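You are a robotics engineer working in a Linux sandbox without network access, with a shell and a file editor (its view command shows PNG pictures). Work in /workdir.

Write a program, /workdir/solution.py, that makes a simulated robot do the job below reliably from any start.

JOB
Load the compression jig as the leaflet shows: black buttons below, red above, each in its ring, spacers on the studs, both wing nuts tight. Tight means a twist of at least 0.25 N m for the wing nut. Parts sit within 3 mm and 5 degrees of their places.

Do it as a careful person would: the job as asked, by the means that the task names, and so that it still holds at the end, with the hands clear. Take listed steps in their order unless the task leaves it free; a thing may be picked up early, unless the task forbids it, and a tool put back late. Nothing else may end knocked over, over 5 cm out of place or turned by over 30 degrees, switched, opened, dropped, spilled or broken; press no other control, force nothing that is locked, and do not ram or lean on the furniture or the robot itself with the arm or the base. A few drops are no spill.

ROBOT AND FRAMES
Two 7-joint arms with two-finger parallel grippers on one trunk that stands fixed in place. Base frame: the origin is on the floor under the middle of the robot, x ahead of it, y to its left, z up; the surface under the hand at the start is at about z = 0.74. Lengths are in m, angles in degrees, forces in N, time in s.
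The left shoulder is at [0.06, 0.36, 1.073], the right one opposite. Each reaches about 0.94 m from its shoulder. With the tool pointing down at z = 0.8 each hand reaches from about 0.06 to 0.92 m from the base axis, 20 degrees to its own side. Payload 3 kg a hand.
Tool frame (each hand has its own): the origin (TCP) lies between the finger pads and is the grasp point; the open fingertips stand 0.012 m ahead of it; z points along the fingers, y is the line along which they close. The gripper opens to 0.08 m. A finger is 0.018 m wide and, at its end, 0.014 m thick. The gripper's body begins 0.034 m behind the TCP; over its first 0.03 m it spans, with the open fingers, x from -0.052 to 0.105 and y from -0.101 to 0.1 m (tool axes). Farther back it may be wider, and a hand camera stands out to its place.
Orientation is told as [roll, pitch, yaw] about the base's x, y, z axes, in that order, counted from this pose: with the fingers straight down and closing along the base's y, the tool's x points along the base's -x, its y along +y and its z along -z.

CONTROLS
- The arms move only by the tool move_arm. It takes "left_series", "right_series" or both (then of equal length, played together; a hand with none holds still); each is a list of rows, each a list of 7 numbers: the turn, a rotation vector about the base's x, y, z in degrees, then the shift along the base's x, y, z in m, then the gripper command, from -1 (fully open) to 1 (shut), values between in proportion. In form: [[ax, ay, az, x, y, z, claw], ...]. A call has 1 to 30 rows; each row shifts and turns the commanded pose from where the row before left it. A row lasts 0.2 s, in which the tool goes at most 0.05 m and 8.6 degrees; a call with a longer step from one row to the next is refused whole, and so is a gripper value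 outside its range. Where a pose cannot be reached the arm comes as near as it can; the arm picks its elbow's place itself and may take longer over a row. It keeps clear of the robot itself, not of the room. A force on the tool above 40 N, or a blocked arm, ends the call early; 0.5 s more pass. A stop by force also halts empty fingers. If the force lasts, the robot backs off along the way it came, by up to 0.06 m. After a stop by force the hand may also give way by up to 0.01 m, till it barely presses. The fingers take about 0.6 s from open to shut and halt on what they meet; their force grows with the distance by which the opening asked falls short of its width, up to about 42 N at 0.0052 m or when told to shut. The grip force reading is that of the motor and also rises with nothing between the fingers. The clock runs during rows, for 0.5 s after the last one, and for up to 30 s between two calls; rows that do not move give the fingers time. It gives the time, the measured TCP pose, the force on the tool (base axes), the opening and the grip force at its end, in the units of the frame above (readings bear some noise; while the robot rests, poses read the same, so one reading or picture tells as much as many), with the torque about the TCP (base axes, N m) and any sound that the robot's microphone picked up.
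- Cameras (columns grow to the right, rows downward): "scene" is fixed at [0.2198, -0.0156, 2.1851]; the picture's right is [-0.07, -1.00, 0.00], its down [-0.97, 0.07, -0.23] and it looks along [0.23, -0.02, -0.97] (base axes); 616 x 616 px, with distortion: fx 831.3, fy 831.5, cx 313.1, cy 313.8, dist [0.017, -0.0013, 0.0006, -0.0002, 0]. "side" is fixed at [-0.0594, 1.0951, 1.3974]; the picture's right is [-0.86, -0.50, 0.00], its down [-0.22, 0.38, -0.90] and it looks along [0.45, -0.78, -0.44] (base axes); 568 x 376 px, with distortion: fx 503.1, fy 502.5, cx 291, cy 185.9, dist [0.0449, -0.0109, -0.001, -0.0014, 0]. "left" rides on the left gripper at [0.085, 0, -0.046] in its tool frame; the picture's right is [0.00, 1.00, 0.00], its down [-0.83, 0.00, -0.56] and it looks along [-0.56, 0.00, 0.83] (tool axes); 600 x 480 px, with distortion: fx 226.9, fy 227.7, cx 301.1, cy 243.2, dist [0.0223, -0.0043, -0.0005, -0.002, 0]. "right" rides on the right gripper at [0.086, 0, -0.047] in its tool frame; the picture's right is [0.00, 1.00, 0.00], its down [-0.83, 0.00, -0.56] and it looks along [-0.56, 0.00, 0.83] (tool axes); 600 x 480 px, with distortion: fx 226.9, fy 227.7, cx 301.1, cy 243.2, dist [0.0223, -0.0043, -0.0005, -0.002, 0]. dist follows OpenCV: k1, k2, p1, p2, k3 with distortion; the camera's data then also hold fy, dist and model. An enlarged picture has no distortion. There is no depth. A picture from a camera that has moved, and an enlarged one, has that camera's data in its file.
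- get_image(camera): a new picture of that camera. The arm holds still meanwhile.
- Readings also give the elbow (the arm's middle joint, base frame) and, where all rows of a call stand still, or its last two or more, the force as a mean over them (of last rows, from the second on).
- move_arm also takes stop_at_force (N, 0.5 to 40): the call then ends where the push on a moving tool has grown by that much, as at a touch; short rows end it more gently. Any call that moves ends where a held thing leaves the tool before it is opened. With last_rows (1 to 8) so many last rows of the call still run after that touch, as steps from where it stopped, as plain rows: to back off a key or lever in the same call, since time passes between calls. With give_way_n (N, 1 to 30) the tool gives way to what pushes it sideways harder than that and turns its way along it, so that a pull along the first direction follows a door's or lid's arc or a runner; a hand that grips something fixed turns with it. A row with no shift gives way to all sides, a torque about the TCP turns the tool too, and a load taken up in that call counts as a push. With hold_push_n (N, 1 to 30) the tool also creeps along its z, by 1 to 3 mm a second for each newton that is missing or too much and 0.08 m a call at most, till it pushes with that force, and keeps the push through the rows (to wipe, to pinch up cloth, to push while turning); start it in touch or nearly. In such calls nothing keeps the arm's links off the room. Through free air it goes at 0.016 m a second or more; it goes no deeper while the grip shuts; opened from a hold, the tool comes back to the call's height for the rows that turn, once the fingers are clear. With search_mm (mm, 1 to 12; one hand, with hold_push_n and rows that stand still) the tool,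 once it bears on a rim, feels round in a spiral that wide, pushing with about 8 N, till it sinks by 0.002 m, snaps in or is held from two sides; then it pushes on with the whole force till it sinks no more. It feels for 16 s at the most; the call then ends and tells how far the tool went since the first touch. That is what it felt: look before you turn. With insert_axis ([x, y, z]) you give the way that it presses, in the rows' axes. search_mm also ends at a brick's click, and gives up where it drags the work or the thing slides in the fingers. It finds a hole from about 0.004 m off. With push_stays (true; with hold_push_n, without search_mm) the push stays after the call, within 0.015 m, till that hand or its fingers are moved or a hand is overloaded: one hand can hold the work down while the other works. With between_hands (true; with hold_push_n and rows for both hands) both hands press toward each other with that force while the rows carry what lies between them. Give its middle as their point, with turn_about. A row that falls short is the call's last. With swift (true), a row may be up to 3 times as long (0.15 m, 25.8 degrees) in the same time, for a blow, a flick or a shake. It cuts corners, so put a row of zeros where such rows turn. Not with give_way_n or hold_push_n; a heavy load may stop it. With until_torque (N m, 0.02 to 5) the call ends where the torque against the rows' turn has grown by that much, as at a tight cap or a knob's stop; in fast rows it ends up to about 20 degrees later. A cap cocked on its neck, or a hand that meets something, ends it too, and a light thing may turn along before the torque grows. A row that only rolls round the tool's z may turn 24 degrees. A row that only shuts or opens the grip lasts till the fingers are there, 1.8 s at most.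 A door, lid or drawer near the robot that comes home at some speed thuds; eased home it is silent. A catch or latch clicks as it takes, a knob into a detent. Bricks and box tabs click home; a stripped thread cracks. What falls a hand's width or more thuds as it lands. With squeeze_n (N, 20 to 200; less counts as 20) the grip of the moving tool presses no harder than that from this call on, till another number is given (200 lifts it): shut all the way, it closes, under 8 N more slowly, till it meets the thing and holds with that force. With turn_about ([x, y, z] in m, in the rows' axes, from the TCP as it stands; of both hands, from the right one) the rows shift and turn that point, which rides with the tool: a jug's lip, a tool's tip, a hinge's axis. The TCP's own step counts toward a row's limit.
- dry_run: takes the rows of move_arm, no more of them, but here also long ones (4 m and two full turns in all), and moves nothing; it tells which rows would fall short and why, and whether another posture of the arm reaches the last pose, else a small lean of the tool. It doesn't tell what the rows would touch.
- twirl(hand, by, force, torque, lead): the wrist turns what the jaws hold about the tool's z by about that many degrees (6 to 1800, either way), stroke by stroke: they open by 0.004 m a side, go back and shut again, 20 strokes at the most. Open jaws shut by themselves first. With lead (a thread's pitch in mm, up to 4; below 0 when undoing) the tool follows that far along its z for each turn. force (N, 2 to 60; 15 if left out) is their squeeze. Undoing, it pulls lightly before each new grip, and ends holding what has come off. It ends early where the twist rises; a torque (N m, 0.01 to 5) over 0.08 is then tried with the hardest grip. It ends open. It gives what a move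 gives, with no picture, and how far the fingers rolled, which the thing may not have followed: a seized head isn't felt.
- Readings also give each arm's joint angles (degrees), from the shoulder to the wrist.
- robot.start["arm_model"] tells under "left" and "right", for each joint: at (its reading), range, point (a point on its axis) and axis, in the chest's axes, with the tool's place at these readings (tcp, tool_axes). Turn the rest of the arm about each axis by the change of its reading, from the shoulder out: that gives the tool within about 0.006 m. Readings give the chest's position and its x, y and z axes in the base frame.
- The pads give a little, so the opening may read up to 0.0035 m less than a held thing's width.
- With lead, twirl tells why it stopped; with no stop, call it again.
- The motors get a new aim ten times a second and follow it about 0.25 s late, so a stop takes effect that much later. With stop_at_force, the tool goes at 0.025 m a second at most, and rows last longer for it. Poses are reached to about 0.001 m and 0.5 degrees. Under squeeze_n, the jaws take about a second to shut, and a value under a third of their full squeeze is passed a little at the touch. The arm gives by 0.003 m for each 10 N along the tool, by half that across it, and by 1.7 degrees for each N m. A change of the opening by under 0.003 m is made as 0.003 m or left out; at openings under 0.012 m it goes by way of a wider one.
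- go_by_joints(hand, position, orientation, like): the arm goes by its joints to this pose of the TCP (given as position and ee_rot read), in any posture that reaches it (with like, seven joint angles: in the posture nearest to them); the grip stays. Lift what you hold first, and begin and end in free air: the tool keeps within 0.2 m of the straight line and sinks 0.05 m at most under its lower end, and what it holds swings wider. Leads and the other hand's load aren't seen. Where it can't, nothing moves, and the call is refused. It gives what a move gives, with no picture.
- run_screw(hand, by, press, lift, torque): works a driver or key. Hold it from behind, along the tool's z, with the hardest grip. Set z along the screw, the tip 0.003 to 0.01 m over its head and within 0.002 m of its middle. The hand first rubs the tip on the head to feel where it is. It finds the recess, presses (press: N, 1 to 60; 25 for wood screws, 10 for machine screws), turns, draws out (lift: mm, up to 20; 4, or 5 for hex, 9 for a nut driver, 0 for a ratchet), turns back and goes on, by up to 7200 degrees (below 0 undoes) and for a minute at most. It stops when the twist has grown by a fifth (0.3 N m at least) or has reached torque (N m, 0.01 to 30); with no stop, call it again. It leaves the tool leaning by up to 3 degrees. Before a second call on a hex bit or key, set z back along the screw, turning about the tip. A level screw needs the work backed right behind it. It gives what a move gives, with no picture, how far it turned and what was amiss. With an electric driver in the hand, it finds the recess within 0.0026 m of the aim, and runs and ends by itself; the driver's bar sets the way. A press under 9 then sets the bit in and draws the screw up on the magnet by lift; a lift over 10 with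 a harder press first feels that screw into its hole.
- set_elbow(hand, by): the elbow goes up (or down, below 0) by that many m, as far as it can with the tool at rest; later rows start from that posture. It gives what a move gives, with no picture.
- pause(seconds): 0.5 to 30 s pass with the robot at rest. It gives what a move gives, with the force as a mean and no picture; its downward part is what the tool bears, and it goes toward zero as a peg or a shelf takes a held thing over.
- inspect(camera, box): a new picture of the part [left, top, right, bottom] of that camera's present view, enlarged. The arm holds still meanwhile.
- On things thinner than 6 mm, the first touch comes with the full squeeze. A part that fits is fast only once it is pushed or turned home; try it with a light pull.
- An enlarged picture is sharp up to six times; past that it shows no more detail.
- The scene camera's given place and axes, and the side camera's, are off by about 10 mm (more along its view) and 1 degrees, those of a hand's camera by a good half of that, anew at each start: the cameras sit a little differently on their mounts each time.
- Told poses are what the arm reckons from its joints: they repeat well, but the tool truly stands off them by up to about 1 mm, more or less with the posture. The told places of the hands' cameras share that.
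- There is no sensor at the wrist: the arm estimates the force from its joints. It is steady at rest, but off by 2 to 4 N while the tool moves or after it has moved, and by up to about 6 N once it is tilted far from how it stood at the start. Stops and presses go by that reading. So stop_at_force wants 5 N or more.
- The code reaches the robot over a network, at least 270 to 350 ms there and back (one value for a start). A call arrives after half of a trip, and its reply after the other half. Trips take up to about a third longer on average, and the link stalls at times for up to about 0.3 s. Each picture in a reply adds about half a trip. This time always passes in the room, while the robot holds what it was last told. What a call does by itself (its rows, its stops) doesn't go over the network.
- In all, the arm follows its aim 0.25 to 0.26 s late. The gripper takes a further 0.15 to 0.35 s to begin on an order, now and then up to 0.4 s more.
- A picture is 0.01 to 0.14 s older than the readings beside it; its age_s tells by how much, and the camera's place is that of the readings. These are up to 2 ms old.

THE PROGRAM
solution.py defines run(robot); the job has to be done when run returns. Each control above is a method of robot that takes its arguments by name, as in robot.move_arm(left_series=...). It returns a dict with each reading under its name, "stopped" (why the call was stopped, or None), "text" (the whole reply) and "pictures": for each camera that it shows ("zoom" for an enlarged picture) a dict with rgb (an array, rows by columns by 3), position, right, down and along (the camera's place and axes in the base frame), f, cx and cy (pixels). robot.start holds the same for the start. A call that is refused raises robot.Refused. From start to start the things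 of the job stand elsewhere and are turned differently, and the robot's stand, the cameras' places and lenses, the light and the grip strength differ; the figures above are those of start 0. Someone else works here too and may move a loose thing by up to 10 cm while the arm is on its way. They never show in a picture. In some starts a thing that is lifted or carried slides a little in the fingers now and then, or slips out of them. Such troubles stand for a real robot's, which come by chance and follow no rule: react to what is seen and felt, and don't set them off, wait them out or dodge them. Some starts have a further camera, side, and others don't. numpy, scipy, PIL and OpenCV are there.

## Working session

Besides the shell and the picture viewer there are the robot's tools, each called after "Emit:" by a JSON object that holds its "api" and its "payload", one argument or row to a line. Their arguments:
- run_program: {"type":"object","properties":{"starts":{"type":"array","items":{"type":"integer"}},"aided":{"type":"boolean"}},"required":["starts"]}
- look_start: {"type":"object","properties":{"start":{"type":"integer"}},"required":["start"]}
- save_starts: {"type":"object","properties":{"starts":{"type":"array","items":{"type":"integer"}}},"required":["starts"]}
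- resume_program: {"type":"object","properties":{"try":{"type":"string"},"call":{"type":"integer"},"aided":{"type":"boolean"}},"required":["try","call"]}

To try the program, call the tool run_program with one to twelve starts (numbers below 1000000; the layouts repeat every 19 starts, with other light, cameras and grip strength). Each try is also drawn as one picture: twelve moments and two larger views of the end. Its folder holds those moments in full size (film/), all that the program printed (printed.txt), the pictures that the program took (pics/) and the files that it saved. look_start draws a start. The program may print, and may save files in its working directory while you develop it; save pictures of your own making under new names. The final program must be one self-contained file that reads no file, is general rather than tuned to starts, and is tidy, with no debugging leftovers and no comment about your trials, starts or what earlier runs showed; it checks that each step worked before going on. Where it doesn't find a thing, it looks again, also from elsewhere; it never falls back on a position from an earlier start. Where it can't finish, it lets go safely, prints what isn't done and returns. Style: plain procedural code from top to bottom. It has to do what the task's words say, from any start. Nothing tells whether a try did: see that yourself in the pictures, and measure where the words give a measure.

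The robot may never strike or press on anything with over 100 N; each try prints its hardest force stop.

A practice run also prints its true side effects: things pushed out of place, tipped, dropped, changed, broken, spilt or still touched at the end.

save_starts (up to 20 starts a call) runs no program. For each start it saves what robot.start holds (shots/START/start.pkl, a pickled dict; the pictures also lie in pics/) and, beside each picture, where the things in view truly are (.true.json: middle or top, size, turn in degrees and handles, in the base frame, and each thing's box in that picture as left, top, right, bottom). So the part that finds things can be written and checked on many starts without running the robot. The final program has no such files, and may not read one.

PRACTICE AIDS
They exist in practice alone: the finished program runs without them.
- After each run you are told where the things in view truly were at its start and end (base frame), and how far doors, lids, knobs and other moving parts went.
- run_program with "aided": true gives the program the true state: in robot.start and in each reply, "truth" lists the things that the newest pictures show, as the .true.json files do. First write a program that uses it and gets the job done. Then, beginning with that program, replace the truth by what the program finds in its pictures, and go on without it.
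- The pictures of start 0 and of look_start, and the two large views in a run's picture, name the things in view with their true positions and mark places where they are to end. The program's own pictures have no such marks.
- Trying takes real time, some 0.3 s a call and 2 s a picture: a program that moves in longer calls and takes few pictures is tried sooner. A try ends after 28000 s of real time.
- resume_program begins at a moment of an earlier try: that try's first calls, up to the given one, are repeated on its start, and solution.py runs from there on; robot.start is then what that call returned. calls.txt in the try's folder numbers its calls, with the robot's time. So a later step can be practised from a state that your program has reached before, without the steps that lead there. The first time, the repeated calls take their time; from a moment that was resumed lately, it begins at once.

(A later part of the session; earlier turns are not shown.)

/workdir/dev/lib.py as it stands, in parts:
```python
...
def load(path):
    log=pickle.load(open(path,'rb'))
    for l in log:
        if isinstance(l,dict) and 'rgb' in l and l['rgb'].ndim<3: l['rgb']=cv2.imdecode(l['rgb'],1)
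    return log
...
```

```bash
cd /workdir && cat src/h_nuts.py; sed -n 122,400p src/g_handle.py
```

```text
# ---------------------------------------------------------------- wing nuts
# The jaws take a nut by the flats of its hub, which stand LEAD ahead of the wings. The torque reading
# runs up to 0.3 N m over the true twist while the wrist turns, so TIGHT stands for 0.5 N m or more.

PITCH, LEAD, TIGHT = 0.00125, 22.5, 0.8
ON_STUD = [0.0002, 0.0002, 0.003, 0.4, 0.4, 6]


def spin(s, hand, axis, by, pace):
    """Turns the tool about an upright axis, clockwise if by is positive, and follows the thread; tells whether the twist stopped it."""
    count = int(np.ceil(abs(by) / pace))
    offset = (s.stance[hand][:3] - axis) * [1, 1, 0]
    path = np.round([turn([0, 0, -angle]) @ offset - offset - UP * PITCH * angle / 360 for angle in np.linspace(0, by, count + 1)], 4)
    rows = [np.r_[0, 0, -by / count, shift] for shift in np.diff(path, axis=0)]
    return "torque" in (play(s, hand, rows, until_torque=TIGHT if by > 0 else 2 * TIGHT) or "")


def start_nut(s, grip):
    here = s.stance[grip.hand]
    spin(s, grip.hand, spot(tool_pose(here), grip.hold[0]), np.clip(wrist_turn(s, grip.hand, here) + 135, 10, 220), 7.5)


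def over_nut(s, hand, seat):
    """The stance that has a nut's hub between the jaws, with room for the wrist to turn."""
    place = spot(s.jig, np.r_[seat.place[:2], max(seat.filled[0][2], seat.place[2] + 0.001) + 0.0145])
    way = -1 if s.unloading else 1
    yaw, start = heading(s.jig[1] @ seat.filled[1][:, 0]) - way * LEAD, easy_yaw(s, hand, place) + 45 * way
    return np.r_[place, 0, 0, start + wrap(yaw - start, 180)]


def nut_hand(s, seat):
    """Chooses the hand for a nut, keeping to the present one where it reaches, and makes way for it."""
    s.hand = max(HANDS, key=lambda hand: min(spare_reach(s, hand, over_nut(s, hand, seat)), 0.002) + 0.001 * (hand == s.hand))
    make_way(s, s.hand)
    return s.hand


def nut_guesses(jig, seat, heights, turns):
    yaw = heading(seat.filled[1][:, 0])
    return [chained(jig, upright(*seat.place[:2], z, yaw + angle)) for z, angle in product(heights, turns)]


def see_nut(s, seat):
    """Looks at the jig and at the nut on a stud, first across its wings; tells whether both were seen."""
    for attempt, swing in enumerate((-65, 0, -90, -30)):
        if attempt == 2:
            survey(s)
        hand = nut_hand(s, seat)
        stance = over_nut(s, hand, seat)
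        s.opening[hand] = 0.032
        travel(s, hand, lookout(s, hand, stance[:3], stance[5] + swing, BENCH + 0.125))
        view = snap(s, hand, spot(s.jig, np.vstack([SHAPES["jig"].skin, spot(seat.filled, SHAPES["nut"].skin)])))
        if not place_jig(s, [view]):
            continue
        screens = solids_of([part for part in stacked(s) if part[0] in ("jig", "top")])
        guesses = nut_guesses(s.jig, seat, seat.filled[0][2] + np.array([0, -0.002, 0.002]), range(0, 180, 10))
        pose, quality = fit([view], SHAPES["nut"], guesses, screens, ON_STUD, 0, 0.001)
        if quality > 0.45:
            seat.filled = chained(inverse(s.jig), pose)
            return True
    return False


def stroke(s, seat, by, pace):
    """Turns a nut that has just been seen. Gives how far it went and whether it is tight: the twist
    has stopped the wrist, and the hub has prised the jaws a little apart."""
    hand, stance = s.hand, over_nut(s, s.hand, seat)
    turned, tight = 0, False
    if not move(s, hand, [at_height(stance, BENCH + 0.105)]) and not move(s, hand, [stance], stop_at_force=10):
        width, wrist = set_jaws(s, hand, 0.0), wrist_turn(s, hand, stance)
        tight = spin(s, hand, stance[:3], np.clip(by, wrist - 140, wrist + 140), pace) and s.now[hand + "_width"] > width + 0.0002
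        turned = wrist - wrist_turn(s, hand, s.stance[hand])
    let_go(s, hand, 0.032)
    seat.filled = nudged(seat.filled, [0, 0, -PITCH * turned / 360, 0, 0, -turned])
    return turned, tight


def run_nut_down(s, seat):
    """Spins a nut down till, by sight or by the count of turns, it nearly meets the top plate.
    One that is not on its stud counts as dropped."""
    height = np.inf
    for _ in range(24):
        if not see_nut(s, seat):
            seat.filled = None
            s.dropped.add("nut")
            return survey(s)
        height = min(height, seat.filled[0][2])
        if height < seat.place[2] + 0.0016:
            seat.run_down = s.checked = True
            return None
        height -= PITCH * stroke(s, seat, 180, 20)[0] / 360
    raise RuntimeError("a wing nut does not run down its stud")


def side_views(s, angles, close_ups=()):
    """Looks at the stack from low down, at such of the angles to its length as a hand can reach. The hand tilts only on the
    spot, since turning it tilted may flip the wrist. Gives the jig's pose as seen there, the view and close-ups of some nuts."""
    points, waiting = obstacles(s, None, s.jig[0]), list(angles)
    for hand, angle in product(sorted(HANDS, key=lambda name: name != s.hand), angles):
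        yaw = heading(s.jig[1][:, 0]) + angle
        stance = np.r_[s.jig[0] - 0.05 * towards(yaw) + 0.08 * UP, 0, -30, yaw]
        in_reach = reachable(s, hand, stance) and reachable(s, hand, at_height(stance, TRAVEL_Z))
        if angle in waiting and in_reach and clearance(s, hand, stance, 0.0, points) > 0.01:
            make_way(s, hand)
            s.opening[hand] = 0.0
            above = within_reach(s, hand, np.r_[stance[:2], TRAVEL_Z + 0.04, 0, 0, yaw])
            travel(s, hand, above)
            move(s, hand, [at_height(stance, TRAVEL_Z), stance])
            view = snap(s, hand, spot(s.jig, SHAPES["jig"].skin), 0.01)
            nuts = [snap(s, hand, spot(chained(s.jig, seat.filled), SHAPES["nut"].skin), 0.008, 0.00012) for seat in close_ups]
            move(s, hand, [at_height(stance, TRAVEL_Z), above])
            unwind_wrist(s, hand)
            guesses = turned_about(s.jig, (0, -3, 3))
            jig, quality = fit([view], SHAPES["jig"], guesses, solids_of(stacked(s)[1:]), [0.003, 0.003, 0.001, 0.3, 0.3, 2])
            if quality > SURE:
                waiting.remove(angle)
                yield jig, view, *nuts


def gauge_nuts(s, nuts):
    """The gaps between the nuts and the top plate, from the side where they show best, or else as seen from above."""
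    for jig, view, *close_ups in side_views(s, (90, -90), nuts):
        plate = chained(jig, upright(0, 0, nuts[0].place[2] - HEIGHT["top"]))
        found = [fit([view], SHAPES["top"], [plate], [], [0.001, 0.001, 0.0005, 0.2, 0.2, 1], 0, 0.001)]
        for seat, close in zip(nuts, close_ups):
            guesses = nut_guesses(jig, seat, seat.place[2] + np.arange(-0.0015, 0.0075, 0.0005), range(-15, 16, 5))
            found.append(fit([close], SHAPES["nut"], guesses, [], [0.0007, 0.0007, 0.003, 0.4, 0.4, 6], 0.001, 0.0005))
        if min(score for _, score in found) > SURE:
            return [chained(inverse(found[0][0]), pose)[0][2] - HEIGHT["top"] for pose, _ in found[1:]]
    return [seat.filled[0][2] - seat.place[2] for seat in nuts]


def tighten(s):
    """Brings both nuts down to the plate, then tightens them by turns and in short strokes, so that the plate stays level."""
    nuts = [seat for seat in s.seats if seat.kind == "nut"]
    to_go, tight = [360 * gap / PITCH for gap in gauge_nuts(s, nuts)], [False, False]
    for _ in range(50):
        k = tight.index(False) if any(tight) else int(np.argmax(to_go))
        expected = heading(nuts[k].filled[1][:, 0])
        if not see_nut(s, nuts[k]):
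            raise RuntimeError("a wing nut is not seen on its stud")
        to_go[k] += wrap(heading(nuts[k].filled[1][:, 0]) - expected, 180)
        by = np.clip(to_go[k] - min(to_go[1 - k] - 35, 0), 70, 180)
        turned, tight[k] = stroke(s, nuts[k], by, 20 if to_go[k] > by else 10)
        to_go[k] -= turned
        if all(tight):
            return
    raise RuntimeError("the wing nuts did not come tight")


def undo_nuts(s):
    """Undoes the nuts by turns till both lie free on their studs, which takes under eight turns."""
    nuts, to_go = [seat for seat in s.seats if seat.kind == "nut"], [8 * 360, 8 * 360]
    for _ in range(50):
        k = int(np.argmax(to_go))
        if to_go[k] < 90:
            return
        if not see_nut(s, nuts[k]):
            raise RuntimeError("a wing nut is not seen on its stud")
        to_go[k] += stroke(s, nuts[k], -180, 20)[0]
    raise RuntimeError("a wing nut does not come off")


# ---------------------------------------------------------------- the buttons under load
# Tightening can make a button creep out of its ring, so the buttons are measured again from the side.

SQUASH, FARTHEST = 0.0005, 0.0025


def outline_scores(view, middles, screens):
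    """For each of some middles, how well a dark button there on a bright plate explains a side view.
    Only its flanks and lower corners count, since its front runs into its own mirror image."""
    facing = heading(view.camera[0] - middles.mean(0))
    flanks = [0.0145 * towards(facing + angle) + z * UP for angle in (-83, 83) for z in np.arange(-0.005, 0.005, 0.0007)]
    corners = [0.0135 * towards(facing + side * angle) - 0.006 * UP for side in (-1, 1) for angle in range(34, 66, 4)]
    outside, rim, inside = (middles[:, None] + scale * np.array(flanks + corners) for scale in (1.03, 0.97, 0.91))
    light = np.sqrt(np.clip(cv2.GaussianBlur(view.rgb[..., 1], (0, 0), 0.8) / view.white[1], 0, 1))
    contrast = sum(weight * sample(light, project(view, points)) for weight, points in ((1, outside), (-1, rim), (-0.5, inside)))
    shown = unhidden(rim.reshape(-1, 3), view.camera[0], screens).reshape(contrast.shape)
    return (contrast * shown).sum(1) / (shown.sum(1) + 3)


def button_offset(s, seat, looks):
    """How far a button is from the middle of its ring in the side views."""
    ticks = np.arange(-28, 29) * 0.00025
    shifts, scores = np.array(list(product(ticks, ticks, [0.006 - SQUASH * (seat.kind == "red")]))), 0
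    for jig, view in looks:
        plates = [(other.kind, chained(jig, upright(*(other.place - SQUASH * UP)))) for other in s.seats if other.kind in PLATES]
        scores += outline_scores(view, spot(jig, seat.place + shifts), solids_of(plates))
    return np.hypot(*shifts[scores.argmax(), :2])


def crept_buttons(s):
    """The seats of the buttons that have left their rings, lowest first."""
    for _ in range(2):
        looks = list(side_views(s, (78, 102, -78, -102)))
        if len(looks) > 1:
            return [seat for seat in s.seats if seat.kind in BUTTONS and button_offset(s, seat, looks) > FARTHEST]
        survey(s)
    print("The buttons could not be seen from the side after tightening.")
    return []

def stance_at_bare_place(s, grip, thing, seat):
    """A stance that puts a held part down on the bare bench, where a hand that reaches its seat can take it."""
    hand, here = grip.hand, s.stance[grip.hand]
    tilt, goal = least_lean(thing.kind, grip)[1], spot(s.jig, seat.place)
    takers = [other for other in HANDS if spare_reach(s, other, np.r_[goal[:2], BENCH + 0.04, 0, 0, 0]) > 0.003] or HANDS
    size = np.abs(SHAPES[thing.kind].skin).max()
    options = []
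    for place in GRID[::10, ::10][s.bare[::10, ::10] > size * 0.6 + 0.015]:
        if any(0.36 < apart(place, s.shoulder[other]) < 0.76 for other in takers):
            options.append((apart(place, here) + 0.3 * apart(place, goal) - 3 * min(s.bare[cell(place)], size + 0.05), place))
    for _, place in sorted(options, key=lambda option: option[0]):
        points = obstacles(s, thing, place)
        for swing in sorted(range(-120, 121, 20), key=lambda angle: abs(angle - wrist_turn(s, hand, here))):
            stance = np.r_[place, 0, 0, tilt, easy_yaw(s, hand, np.r_[place, 0]) + swing]
            skin = spot(chained(tool_pose(stance), grip.hold), SHAPES[thing.kind].skin)
            axes = tool_pose(stance)[1]
            stance[2] = BENCH + max(-skin[:, 2].min(), finger_drop(axes) + 0.0025, body_drop(axes) + 0.007)
            room = np.linalg.norm(points[:, None, :2] - skin[::6, :2], axis=2).min(initial=1)
            if (room > 0.025 and min(s.bare[cell(point)] for point in skin[::6]) > 0.015 and reachable(s, hand, stance)
                    and clearance(s, hand, stance, grip.width + 0.02, points) > 0.006):
                return stance
    raise RuntimeError("there is no room to put a part down")


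def holds(s, grip):
    return abs(s.now[grip.hand + "_width"] + 0.0012 - grip.width) < 0.0035


def let_go(s, hand, opening):
    set_jaws(s, hand, opening)
    move(s, hand, [within_reach(s, hand, at_height(s.stance[hand], s.stance[hand][2] + 0.04))], step=0.03)
    s.grip = None


def way_out(s, thing):
    """The level shift that takes a part farthest from its neighbours and keeps it on the bench and within reach."""
    skin, points = spot(thing.pose, SHAPES[thing.kind].skin), obstacles(s, thing, thing.pose[0])
    beside = cKDTree(np.vstack([points[points[:, 2] > skin[:, 2].min() + 0.002, :2], [0, 0]]))

    def merit(shift):
        end = middle_of(thing) + shift
        room = [min(beside.query(skin[:, :2] + share * shift[:2])[0].min(), 0.03) for share in (0.2, 0.4, 0.7, 1)]
        reach = min(abs(apart(end, s.shoulder[hand]) - 0.55) for hand in HANDS)
        return sum(room) + 2 * min(s.inland[cell(end)], 0.06) - max(reach - 0.2, 0) + s.rng.uniform(0, 0.002 * thing.tries)

    return max(((0.06 if thing.kind in PLATES else 0.04) * towards(angle) for angle in range(0, 360, 15)), key=merit)


def drag_free(s, thing):
    """Presses the shut fingers on a part that no grip gets hold of and drags it to where it has more room.
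    A steep plate is pressed on its upper edge."""
    skin, points = spot(thing.pose, SHAPES[thing.kind].skin), obstacles(s, thing, thing.pose[0])
    shift, best = np.r_[way_out(s, thing), 0, 0, 0], (np.inf, None, None)
    uphill = 0.02 * np.sign(thing.pose[1][2, 1]) * (abs(thing.pose[1][2, 1]) > 0.6)
    offsets = [thing.pose[1] @ [x, uphill, 0] for x in (0, -0.04, 0.04)] if thing.kind in PLATES else [np.zeros(3)]
    for hand, offset, ahead, tilt, yaw in product(HANDS, offsets, (0, 0.1, 0.2), (0, 20, 35), range(0, 360, 20)):
        touch = middle_of(thing) + offset + ahead * shift[:3]
        touch[2] = skin[np.argsort(np.hypot(*(skin - touch)[:, :2].T))[:12], 2].max()
        axes = tool_pose(np.r_[touch, 0, tilt, yaw])[1]
        stance = np.r_[touch - axes @ [-0.009 * (tilt > 0), 0, 0.012], 0, tilt, yaw]
        cost = (tilt / 20 + 30 * np.linalg.norm(offset) + (40 if uphill else 4) * ahead
                + abs(wrist_turn(s, hand, stance)) / 200 + 5 * times_blocked(s, stance))
        if cost < best[0] and all(reachable(s, hand, other) for other in (stance, stance + shift, at_height(stance, stance[2] + 0.02))):
            gap = min(clearance(s, hand, stance + share * shift, 0.0, points) for share in (0, 0.5, 1))
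            if gap > 0.001 and cost + crowding(gap) < best[0]:
                best = cost + crowding(gap), hand, stance
    _, hand, stance = best
    if hand is None:
        s.blanks.append((thing.kind, thing.pose[0]))
    else:
        make_way(s, hand)
        s.hand, s.opening[hand] = hand, 0.0
        s.blocked.append(stance)
        above, below = at_height(stance, stance[2] + 0.02), at_height(stance, stance[2] - 0.008)
        if not travel(s, hand, above) and move(s, hand, [below], step=0.001, stop_at_force=6):
            pressed = at_height(stance, s.stance[hand][2] - (0.003 if thing.kind in PLATES else 0.0013))
            move(s, hand, [pressed, pressed + shift], step=0.004, stop_at_force=20)
        let_go(s, hand, 0.0)
        s.dropped.add(thing.kind)
        s.checked = False
    survey(s)


def approach(s, thing, seat):
    """Looks at a part closely with the hand that is to take it; gives the grip, or None."""
    thing.tries += 1
    if thing.tries > 12:
        raise RuntimeError(f"a part ({thing.kind}) cannot be taken")
    grip = best_grip(s, thing, seat, HANDS)
    hand = s.hand = grip.hand if grip else min(HANDS, key=lambda name: abs(apart(thing.pose[0], s.shoulder[name]) - 0.5))
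    make_way(s, hand)
    s.opening[hand] = 0.08
    travel(s, hand, lookout(s, hand, thing.pose[0], grip.stance[5] if grip else easy_yaw(s, hand, thing.pose[0])))
    if not examine(s, hand, thing):
        s.blanks.append((thing.kind, thing.pose[0]))
        survey(s)
        return None
    for empty in [] if s.unloading else s.seats:
        if empty.kind == thing.kind and not empty.filled and sits_well(empty, chained(inverse(s.jig), thing.pose)):
            count_as_seated(s, thing, empty)
            return None
    grip = best_grip(s, thing, seat, HANDS)
    if grip is None or thing.misses >= 3:
        return drag_free(s, thing)
    s.hand = grip.hand
    return grip if s.hand == hand else None


def count_as_seated(s, thing, seat):
    s.loose = [other for other in s.loose if other is not thing]
    seat.filled = upright(*seat.place[:2], seat.place[2] + 0.006 * (seat.kind == "nut"))


def level_plate(s, grip):
    """Turns a held plate level about its highest edge, so that it comes off a stud without binding."""
    pose = chained(tool_pose(s.stance[grip.hand]), grip.hold)
    level = upright(*pose[0][:2], spot(pose, SHAPES["top"].skin)[:, 2].max() - HEIGHT["top"], heading(pose[1][:, 0]))
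    move(s, grip.hand, [stance_for(chained(level, inverse(grip.hold)))], step=0.004, stop_at_force=20)


def pick_up(s, thing, grip):
    """Goes down on a part and grips it; tells whether the jaws have it. For a grip by the wings it feels for the bench first."""
    hand, z = grip.hand, grip.stance[2]
    s.opening[hand] = grip.width + 0.012
    above, low = at_height(grip.stance, z + 0.025), at_height(grip.stance, z + 0.003 * grip.by_wings)
    if travel(s, hand, above) or move(s, hand, [low], stop_at_force=10):
        s.blocked.append(grip.stance)
    else:
        if grip.by_wings:
            move(s, hand, [at_height(grip.stance, z - 0.005)], step=0.0006, stop_at_force=7)
            move(s, hand, [at_height(s.stance[hand], s.stance[hand][2] + 0.0006)])
        set_jaws(s, hand, 0.0)
        if holds(s, grip):
            s.grip = grip
            if thing.kind in PLATES and lean(thing.pose) > 2.5:
                level_plate(s, grip)
            return True
    thing.misses += 1
    let_go(s, hand, grip.width + 0.014)
    return False


def follow_slide(s, thing, grip):
    """Looks at the held part and corrects the hold for how it has slid; tells whether it was seen well.
    A small part counts as tipped only where that explains the picture much better."""
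    tool, plate = tool_pose(s.stance[grip.hand]), thing.kind in PLATES
    pose, found = chained(tool, grip.hold), []
    view = snap(s, grip.hand, spot(pose, SHAPES[thing.kind].skin))
    for tilts, give in (([0], 3 if plate else 0.2), ([-18, -12, -6, 6, 12, 18], 3)):
        guesses = [nudged(pose, [0, 0, z, 0, tilt, 0]) for z in np.arange(-0.008, 0.003, 0.001) for tilt in tilts]
        slack = [0.004, 0.001, 0.003, 6, give, 1] if plate else [0.0001, 0.001, 0.003, 0.2, give, 3]
        found.append(fit([view], SHAPES[thing.kind], guesses, [], slack, 0.004 * plate, 0.001))
    seen, quality = found[int(found[1][1] > found[0][1] + 0.2)]
    if quality > 0.4:
        grip.hold = chained(inverse(tool), seen)
    return quality > 0.4


def put_down(s, thing, seat, grip):
    """Puts a held part on a bare place, from where it can be taken anew; tells whether it got there."""
    stance = stance_at_bare_place(s, grip, thing, seat)
    if travel(s, grip.hand, at_height(stance, stance[2] + 0.012)) or not holds(s, grip):
        return False
    move(s, grip.hand, [stance], stop_at_force=8)
    pose = chained(tool_pose(s.stance[grip.hand]), grip.hold)
    thing.pose = upright(*spot(pose, UP * HEIGHT[thing.kind] / 2)[:2], BENCH, heading(pose[1][:, 0]))
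    let_go(s, grip.hand, grip.width + 0.02)
    return True


def carry_to_seat(s, thing, seat, grip):
    """Brings a held part to its seat and looks at both; gives the stance that seats it, or None."""
    hand = grip.hand
    stance = stance_at_seat(s, hand, seat, grip, thing)
    if stance is None:
        return None
    over = at_height(stance, TRAVEL_Z)
    if thing.kind in PLATES:
        over[:3] += 0.075 * s.jig[1][:, 1] * np.sign((s.shoulder[hand] - s.jig[0]) @ s.jig[1][:, 1])
    if travel(s, hand, within_reach(s, hand, over)) or not holds(s, grip) or not follow_slide(s, thing, grip):
        return None
    held = [(thing.kind, chained(tool_pose(s.stance[hand]), grip.hold))]
    if not place_jig(s, [snap(s, hand, spot(s.jig, SHAPES["jig"].skin))], held=held):
        s.checked = False
        return None
    return stance_at_seat(s, hand, seat, grip, thing)


def feel_for_stud(s, hand, kind, radius):
    """Lets a hole that bears on a stud's shoulder find the stud. The robot's search pushes on till it is
    stopped, which with a spacer would be by the palm, so a spacer is only rubbed round once."""
    if kind == "spacer":
        low = at_height(s.stance[hand], s.stance[hand][2] - 0.0015)
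        move(s, hand, [low + np.r_[radius * towards(angle), 0, 0, 0] for angle in range(0, 361, 45)] + [low])
    else:
        play(s, hand, [np.zeros(6)] * 2, hold_push_n=6, search_mm=3)


def centre_button(s, seat, hand):
    """Looks at a held button that bears on its seat and shifts it to the middle of its ring."""
    place = chained(s.jig, upright(*seat.place))
    view = snap(s, hand, spot(place, SHAPES[seat.kind].skin), 0.025)
    button, quality = fit([view], SHAPES[seat.kind], [place], solids_of(stacked(s)), LEVEL, 0.004, 0.0005)
    slack = [0.002, 0.002, 0.0002, 0.1, 0.1, 0.5]
    jig, jig_quality = fit([view], stack_shape(s), [s.jig], solids_of([(seat.kind, button)]), slack, 0.002, 0.0005)
    shift, here = np.r_[(spot(jig, seat.place) - button[0])[:2], 0, 0, 0, 0], s.stance[hand]
    if quality > 0.42 and jig_quality > 0.5 and np.linalg.norm(shift) > 0.0005:
        raised = at_height(here, here[2] + 0.004)
        move(s, hand, [raised, raised + shift, at_height(here + shift, here[2] + 0.0005)], step=0.004)


def lower_onto_seat(s, seat, grip, stance):
    """Lowers a held part gently, feeling for the studs if it has holes; tells whether it got down."""
    hand, depth = grip.hand, stance[2] - spot(tool_pose(stance), grip.hold[0])[2]
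    above = at_height(stance, stance[2] + 0.015 if seat.kind in BUTTONS else BENCH + STUD_TOP + depth + 0.005)
    if travel(s, hand, above) or not holds(s, grip):
        return False
    lowest = stance[2] + {"nut": 0.0095, "spacer": 0.008, "middle": 0.0025, "top": 0.0025}.get(seat.kind, 0.004)
    for radius in (0, 0.0013, 0.0023):
        if radius:
            feel_for_stud(s, hand, seat.kind, radius)
            stance = np.r_[s.stance[hand][:2], stance[2:]]
        if holds(s, grip):
            move(s, hand, [at_height(stance, stance[2] - (0.0012 if seat.kind in BUTTONS else 0.0005))], stop_at_force=8)
        if s.stance[hand][2] < lowest or seat.kind in BUTTONS or not holds(s, grip):
            break
    return holds(s, grip) and s.stance[hand][2] < lowest


def seat_part(s, thing, seat, grip):
    """Puts a held part on its seat; tells whether it got there."""
    for _ in range(3):
        stance = carry_to_seat(s, thing, seat, grip) if holds(s, grip) else None
        if stance is None:
            return False
        if lower_onto_seat(s, seat, grip, stance):
            if seat.kind in BUTTONS:
                centre_button(s, seat, grip.hand)
            elif seat.kind == "nut":
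                start_nut(s, grip)
            count_as_seated(s, thing, seat)
            let_go(s, grip.hand, grip.width + 0.009)
            s.checked = False
            return True
    return False


def bring(s, thing, seat):
    """Takes a part to its seat. One that cannot go there at once, or that lies astray on the jig, goes to a bare place."""
    grip = approach(s, thing, seat)
    if grip is None or not pick_up(s, thing, grip):
        return
    if not lies_on_jig(s, thing) and seat_part(s, thing, seat, grip):
        return
    if not holds(s, grip) or not put_down(s, thing, seat, grip):
        s.dropped.add(thing.kind)
        s.checked = False
        let_go(s, grip.hand, grip.width + 0.009)
        survey(s)


def clear_jig(s):
    """Takes what lies loose on the jig off it, from the top down."""
    for _ in range(40):
        astray = [thing for thing in s.loose if lies_on_jig(s, thing)]
        if not astray:
            return
        thing = max(astray, key=lambda part: (-(part.tries // 3), middle_of(part)[2]))
        bring(s, thing, next(seat for seat in s.seats if seat.kind == thing.kind and not seat.filled))
    raise RuntimeError("a stray part cannot be taken off the jig")
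```

View /workdir/runs/060_start166/film.png

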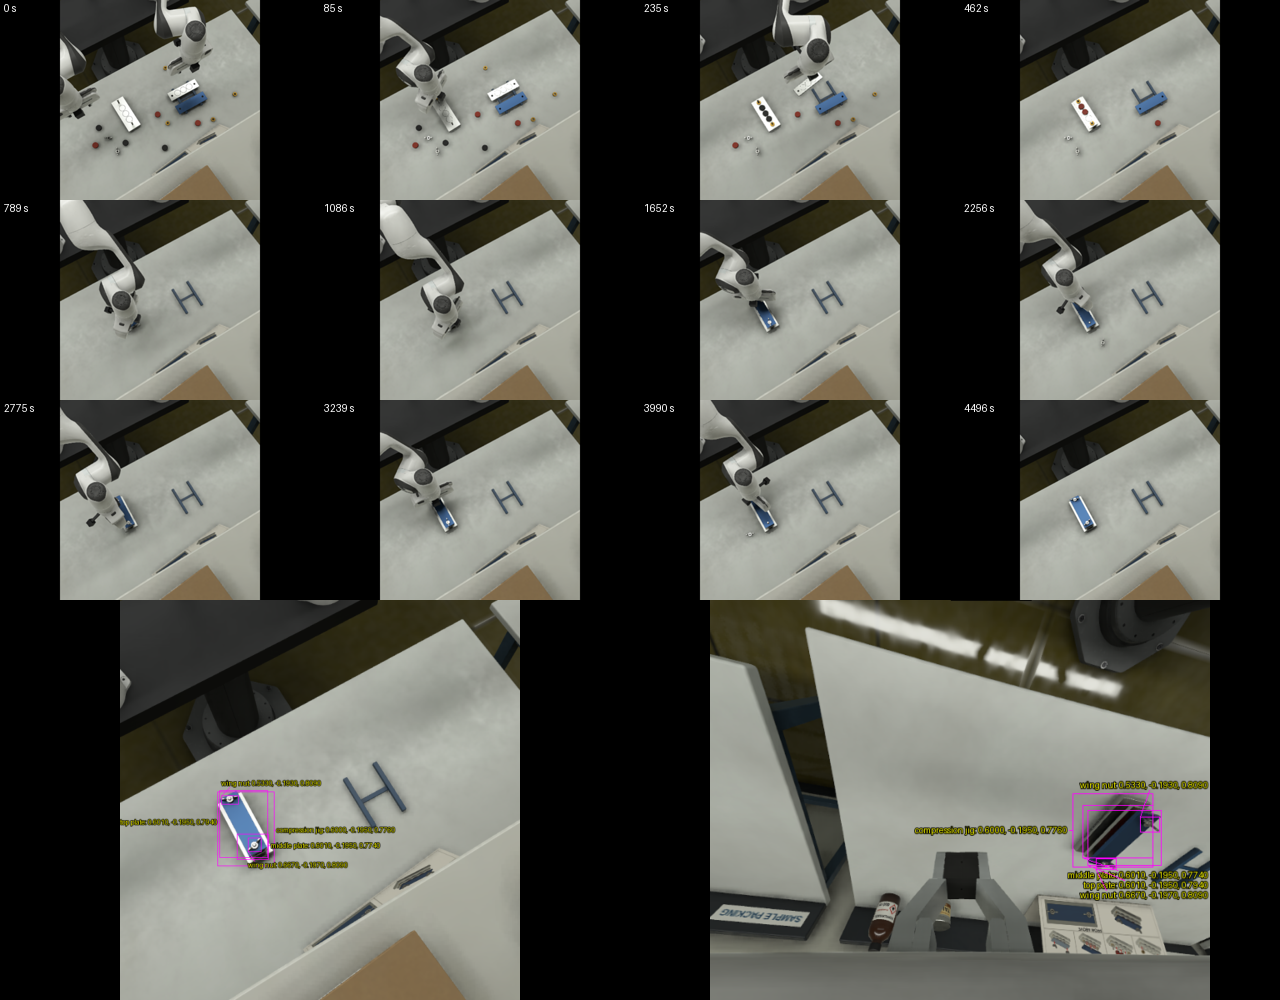

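```bash
cd /workdir && python3 - <<'E'
import cv2,numpy as np
P='runs/060_start167/pics/'
ims=[cv2.resize(cv2.imread(P+n+'.png'),(400,320)) for n in '322_zoom 331_zoom 333_zoom 341_zoom 343_zoom 360_zoom 363_zoom 379_zoom 623_zoom'.split()]
def crop(n):
    import json
    im=cv2.imread(P+n+'.png'); d=json.load(open(P+n+'.json'))
    q=np.array([0.75,0.005,0.76])-d['position']; u=d['cx']+d['f']*(q@d['right'])/(q@d['along']); v=d['cy']+d['f']*(q@d['down'])/(q@d['along'])
    c=cv2.getRectSubPix(im,(125,100),(float(u),float(v))); return cv2.resize(c,(400,320),interpolation=cv2.INTER_CUBIC)
ims+=[crop(n) for n in '570_right 577_left 584_right'.split()]
cv2.imwrite('/tmp/a.png',np.vstack([np.hstack(ims[i:i+4]) for i in (0,4,8)]))
E
cat src/e_find.py; grep -n "def as_view" -A 28 src/*.py
```

```text
# ---------------------------------------------------------------- colours and maps of the bench

CELL = 0.002
GRID = np.dstack(np.meshgrid(np.arange(0.14, 1.16, CELL), np.arange(-0.72, 0.72, CELL), indexing="ij"))


def ramp(value, zero, one):
    return np.clip((value - zero) / (one - zero), 0, 1)


def tints(colours):
    """How much colours, given as shares of white, look like a red button, the top plate, a spacer or none of them."""
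    red, green, blue = np.moveaxis(np.log(colours + 0.04), -1, 0)
    shares = {"red": ramp(red - green, 0.4, 0.7), "top": ramp(blue - red, 0.35, 0.6)}
    shares["spacer"] = ramp(green - blue, 0.2, 0.5) * (1 - shares["red"])
    return shares, 1 - np.max(list(shares.values()), axis=0)


def colour_agrees(view, kind, pose, screens):
    skin = SHAPES[kind].skin
    points = spot(pose, skin.mean(0) + 0.75 * (skin - skin.mean(0)))
    pixels = project(view, points)
    pixels = pixels[in_picture(view, pixels) & unhidden(points, view.camera[0], view.screens + screens)]
    if len(pixels) < 5:
        return False
    colour = np.median(sample(view.rgb, pixels[None])[0], axis=0) / view.white
    shares, plain = tints(colour)
    return shares.get(kind, plain) > 0.4 and (kind != "black" or colour.mean() < 0.55)


def disc(radius):
    count = round(radius / CELL)
    return (np.hypot(*np.mgrid[-count:count + 1, -count:count + 1]) <= count + 0.3).astype(np.uint8)


def averaged(image, kernel):
    return cv2.filter2D(image.astype(np.float32), -1, kernel / kernel.sum())


def cell(place):
    return tuple(np.clip(np.round((place[:2] - GRID[0, 0]) / CELL).astype(int), 0, np.array(GRID.shape[:2]) - 1))


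def flattened(view, z):
    """The view as a map of the level z: its colours as shares of white, and which cells it shows."""
    points = np.dstack([GRID, np.full(GRID.shape[:2], z)])
    pixels, coarse = project(view, points), points[::3, ::3]
    free = unhidden(coarse.reshape(-1, 3), view.camera[0], view.screens).reshape(coarse.shape[:2])
    free = cv2.resize(cv2.erode(free.astype(np.uint8), np.ones((7, 7))), GRID.shape[1::-1])
    blur = 0.3 * CELL * view.focal[0] / (view.camera[0][2] - z)
    return sample(cv2.GaussianBlur(view.rgb, (0, 0), blur), pixels) / view.white, in_picture(view, pixels) & (free > 0)


def likeness(view, z):
    """Maps of how much each cell looks like each sort of thing, and the weight of the view at each cell."""
    colours, shown = flattened(view, z)
    grey = colours.mean(2)
    around = cv2.morphologyEx(cv2.blur(np.where(shown, grey, 0), (3, 3)), cv2.MORPH_CLOSE, np.ones((31, 31)))
    maps, plain = tints(colours)
    maps["black"] = plain * ramp(grey / np.clip(around, 0.7, 1.3), 0.5, 0.35)
    maps["nut"] = (plain - maps["black"]) * ramp(grey / np.maximum(around, 0.6), 0.92, 0.75)
    maps["bench"] = plain - maps["black"] - maps["nut"]
    eye = view.camera[0]
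    slant = np.linalg.norm(GRID - eye[:2], axis=2) / (eye[2] - z)
    return maps, (shown / (1 + slant ** 2) ** 3).astype(np.float32)


def merged_maps(views, z):
    """The views' likeness maps as a weighted mean, and which cells any of them shows."""
    sums, total = {}, 0
    for view in views:
        maps, weight = likeness(view, z)
        sums, total = {key: sums.get(key, 0) + maps[key] * weight for key in maps}, total + weight
    return {key: sums[key] / (total + 1e-9) for key in sums}, total > 0


def bench_top(maps):
    """The largest stretch of bare bench, with the things on it."""
    bare = cv2.morphologyEx((maps["bench"] > 0.6).astype(np.uint8), cv2.MORPH_OPEN, disc(0.01))
    outlines, _ = cv2.findContours(bare, cv2.RETR_EXTERNAL, cv2.CHAIN_APPROX_SIMPLE)
    return cv2.drawContours(np.zeros_like(bare), [max(outlines, key=cv2.contourArea)], 0, 1, -1) > 0


def depth_inside(region):
    return cv2.distanceTransform(region.astype(np.uint8), cv2.DIST_L2, 5) * CELL


def clutter_points(maps, shown, top, parts):
    """Points on the plates' rest and on what stands at the back, where the leaflet leans away from the robot.
    What lies close to the given points of parts is left out."""
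    border = (np.cumsum(top, axis=0) > 20) & ~top & shown & (depth_inside(~top) < 0.012)
    feet, blue = (places[cKDTree(parts[:, :2]).query(places)[0] > 0.014]
                  for places in (GRID[::4, ::4][border[::4, ::4]], GRID[::3, ::3][(top & (maps["top"] > 0.6))[::3, ::3]]))
    layers = [(feet + [0.6 * z, 0], z) for z in np.arange(0.005, 0.2, 0.015)] + [(blue, 0.005)]
    return np.vstack([np.c_[places, np.full(len(places), BENCH + z)] for places, z in layers])


def peaks(score, least, spacing):
    """The places and scores of a map's peaks, highest first."""
    score, found = score.astype(np.float32), []
    while score.max() > least:
        row, column = np.unravel_index(score.argmax(), score.shape)
        found.append((GRID[row, column], float(score[row, column])))
        cv2.circle(score, (int(column), int(row)), round(spacing / CELL), 0, -1)
    return found


def blob_scores(maps, kind):
    """How much each cell looks like the middle of a small part."""
    radius = 0.012 if kind == "nut" else WIDTH[kind] / 2 - 0.002
    surround = disc(0.032) - np.pad(disc(0.022), 5)
    return averaged(maps[kind], disc(radius)) - averaged(maps[kind], surround) - 0.4 * averaged(1 - maps["bench"], surround)


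def ring_rows(view, height=0.02):
    """Where a view shows three rings in a row: place, yaw and score, best first."""
    colours, shown = flattened(view, BENCH + height)
    grey = colours.mean(2)
    lines = ramp(cv2.morphologyEx(grey, cv2.MORPH_BLACKHAT, np.ones((5, 5))) / (grey + 0.1), 0, 0.12) * shown
    radius = np.hypot(*np.mgrid[-10:11, -10:11]) * CELL
    ring = averaged(lines, np.exp(-((radius - RING_RADIUS) / 0.0015) ** 2)) - averaged(lines, disc(0.011))
    best, yaws = np.zeros_like(ring), np.zeros_like(ring)
    for yaw in range(0, 180, 3):
        row = np.min([np.roll(ring, np.round(towards(yaw)[:2] * x / CELL).astype(int), (0, 1)) for x in RINGS], axis=0)
        best, yaws = np.maximum(row, best), np.where(row > best, yaw, yaws)
    return [(place, float(yaws[cell(place)]), score) for place, score in peaks(best, 0.3, 0.06)]


def blue_bars(maps, width):
    """Where the maps show something blue of about a plate's length and at least of some width: place and yaw."""
    blue = cv2.morphologyEx((maps["top"] > 0.5).astype(np.uint8), cv2.MORPH_CLOSE, disc(0.006))
    outlines, _ = cv2.findContours(cv2.morphologyEx(blue, cv2.MORPH_OPEN, disc(width / 2)), cv2.RETR_EXTERNAL, cv2.CHAIN_APPROX_NONE)
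    found = []
    for outline in outlines:
        (x, y), sides, angle = cv2.minAreaRect(GRID[outline[:, 0, 1], outline[:, 0, 0]].astype(np.float32))
        if 0.12 < max(sides) < 0.21 and min(sides) < 0.085:
            found.append((np.array([x, y]), angle + 90 * (sides[1] > sides[0])))
    return found
src/d_fit.py:10:def as_view(s, hand, picture):
src/d_fit.py-11-    """A picture with its corrected camera, its shade of white and the hand's own parts that block it.
src/d_fit.py-12-    Contrast is reckoned against no less than its dimmest level, so that the grain in dark places makes no edges."""
src/d_fit.py-13-    rgb, told = picture["rgb"].astype(np.float32), told_camera(picture)
src/d_fit.py-14-    tool = chained(told, inverse(s.told_mount[hand]))
src/d_fit.py-15-    screens = [box_solid(low - 0.001, high + 0.001) for low, high in hand_boxes(s.now[hand + "_width"])[[0, 5, 6, 7, 8]]]
src/d_fit.py-16-    some = rgb[::4, ::4].reshape(-1, 3)
src/d_fit.py-17-    grain = np.median(np.sqrt((cv2.Sobel(cv2.GaussianBlur(rgb, (0, 0), 1.0), cv2.CV_32F, 1, 0, scale=1 / 8) ** 2).mean(2)))
src/d_fit.py-18-    return SimpleNamespace(
src/d_fit.py-19-        hand=hand, rgb=rgb, told=told, camera=nudged(told, s.mount_error[hand]), screens=placed_solids(screens, tool),
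src/d_fit.py-20-        focal=np.array([picture["f"], picture.get("fy", picture["f"])]), centre=np.array([picture["cx"], picture["cy"]]),
src/d_fit.py-21-        dist=picture.get("dist", np.zeros(5)), white=np.median(some[some.min(1) >= np.percentile(some.min(1), 65)], axis=0),
src/d_fit.py-22-        dimmest=float(300 * grain), strength=None)
src/d_fit.py-23-
src/d_fit.py-24-
src/d_fit.py-25-def snap(s, hand, points=None, margin=0.015, finest=0.00028):
src/d_fit.py-26-    """A new view from a hand's camera; enlarged to the given points, if there are any, but no pixel under finest."""
src/d_fit.py-27-    if points is None:
src/d_fit.py-28-        return as_view(s, hand, order(s, "get_image", camera=hand)["pictures"][hand])
src/d_fit.py-29-    camera = nudged(chained(tool_pose(s.stance[hand]), s.told_mount[hand]), s.mount_error[hand])
src/d_fit.py-30-    lens = s.lens[hand]
src/d_fit.py-31-    frame, pixels = np.array(lens.rgb.shape[1::-1]), project(lens, points, camera)
src/d_fit.py-32-    size = np.linalg.norm(points.mean(0) - camera[0]) / lens.focal[0]
src/d_fit.py-33-    low, high = np.clip(pixels.min(0) - margin / size, 0, frame), np.clip(pixels.max(0) + margin / size, 0, frame)
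src/d_fit.py-34-    extent = frame * np.clip(((high - low) / frame).max(), min(finest / size, 0.9), 1)
src/d_fit.py-35-    corner = np.clip((low + high - extent) / 2, 0, frame - extent)
src/d_fit.py-36-    box = [int(value) for value in np.r_[corner, corner + extent]]
src/d_fit.py-37-    return as_view(s, hand, order(s, "inspect", camera=hand, box=box)["pictures"]["zoom"])
src/d_fit.py-38-
```

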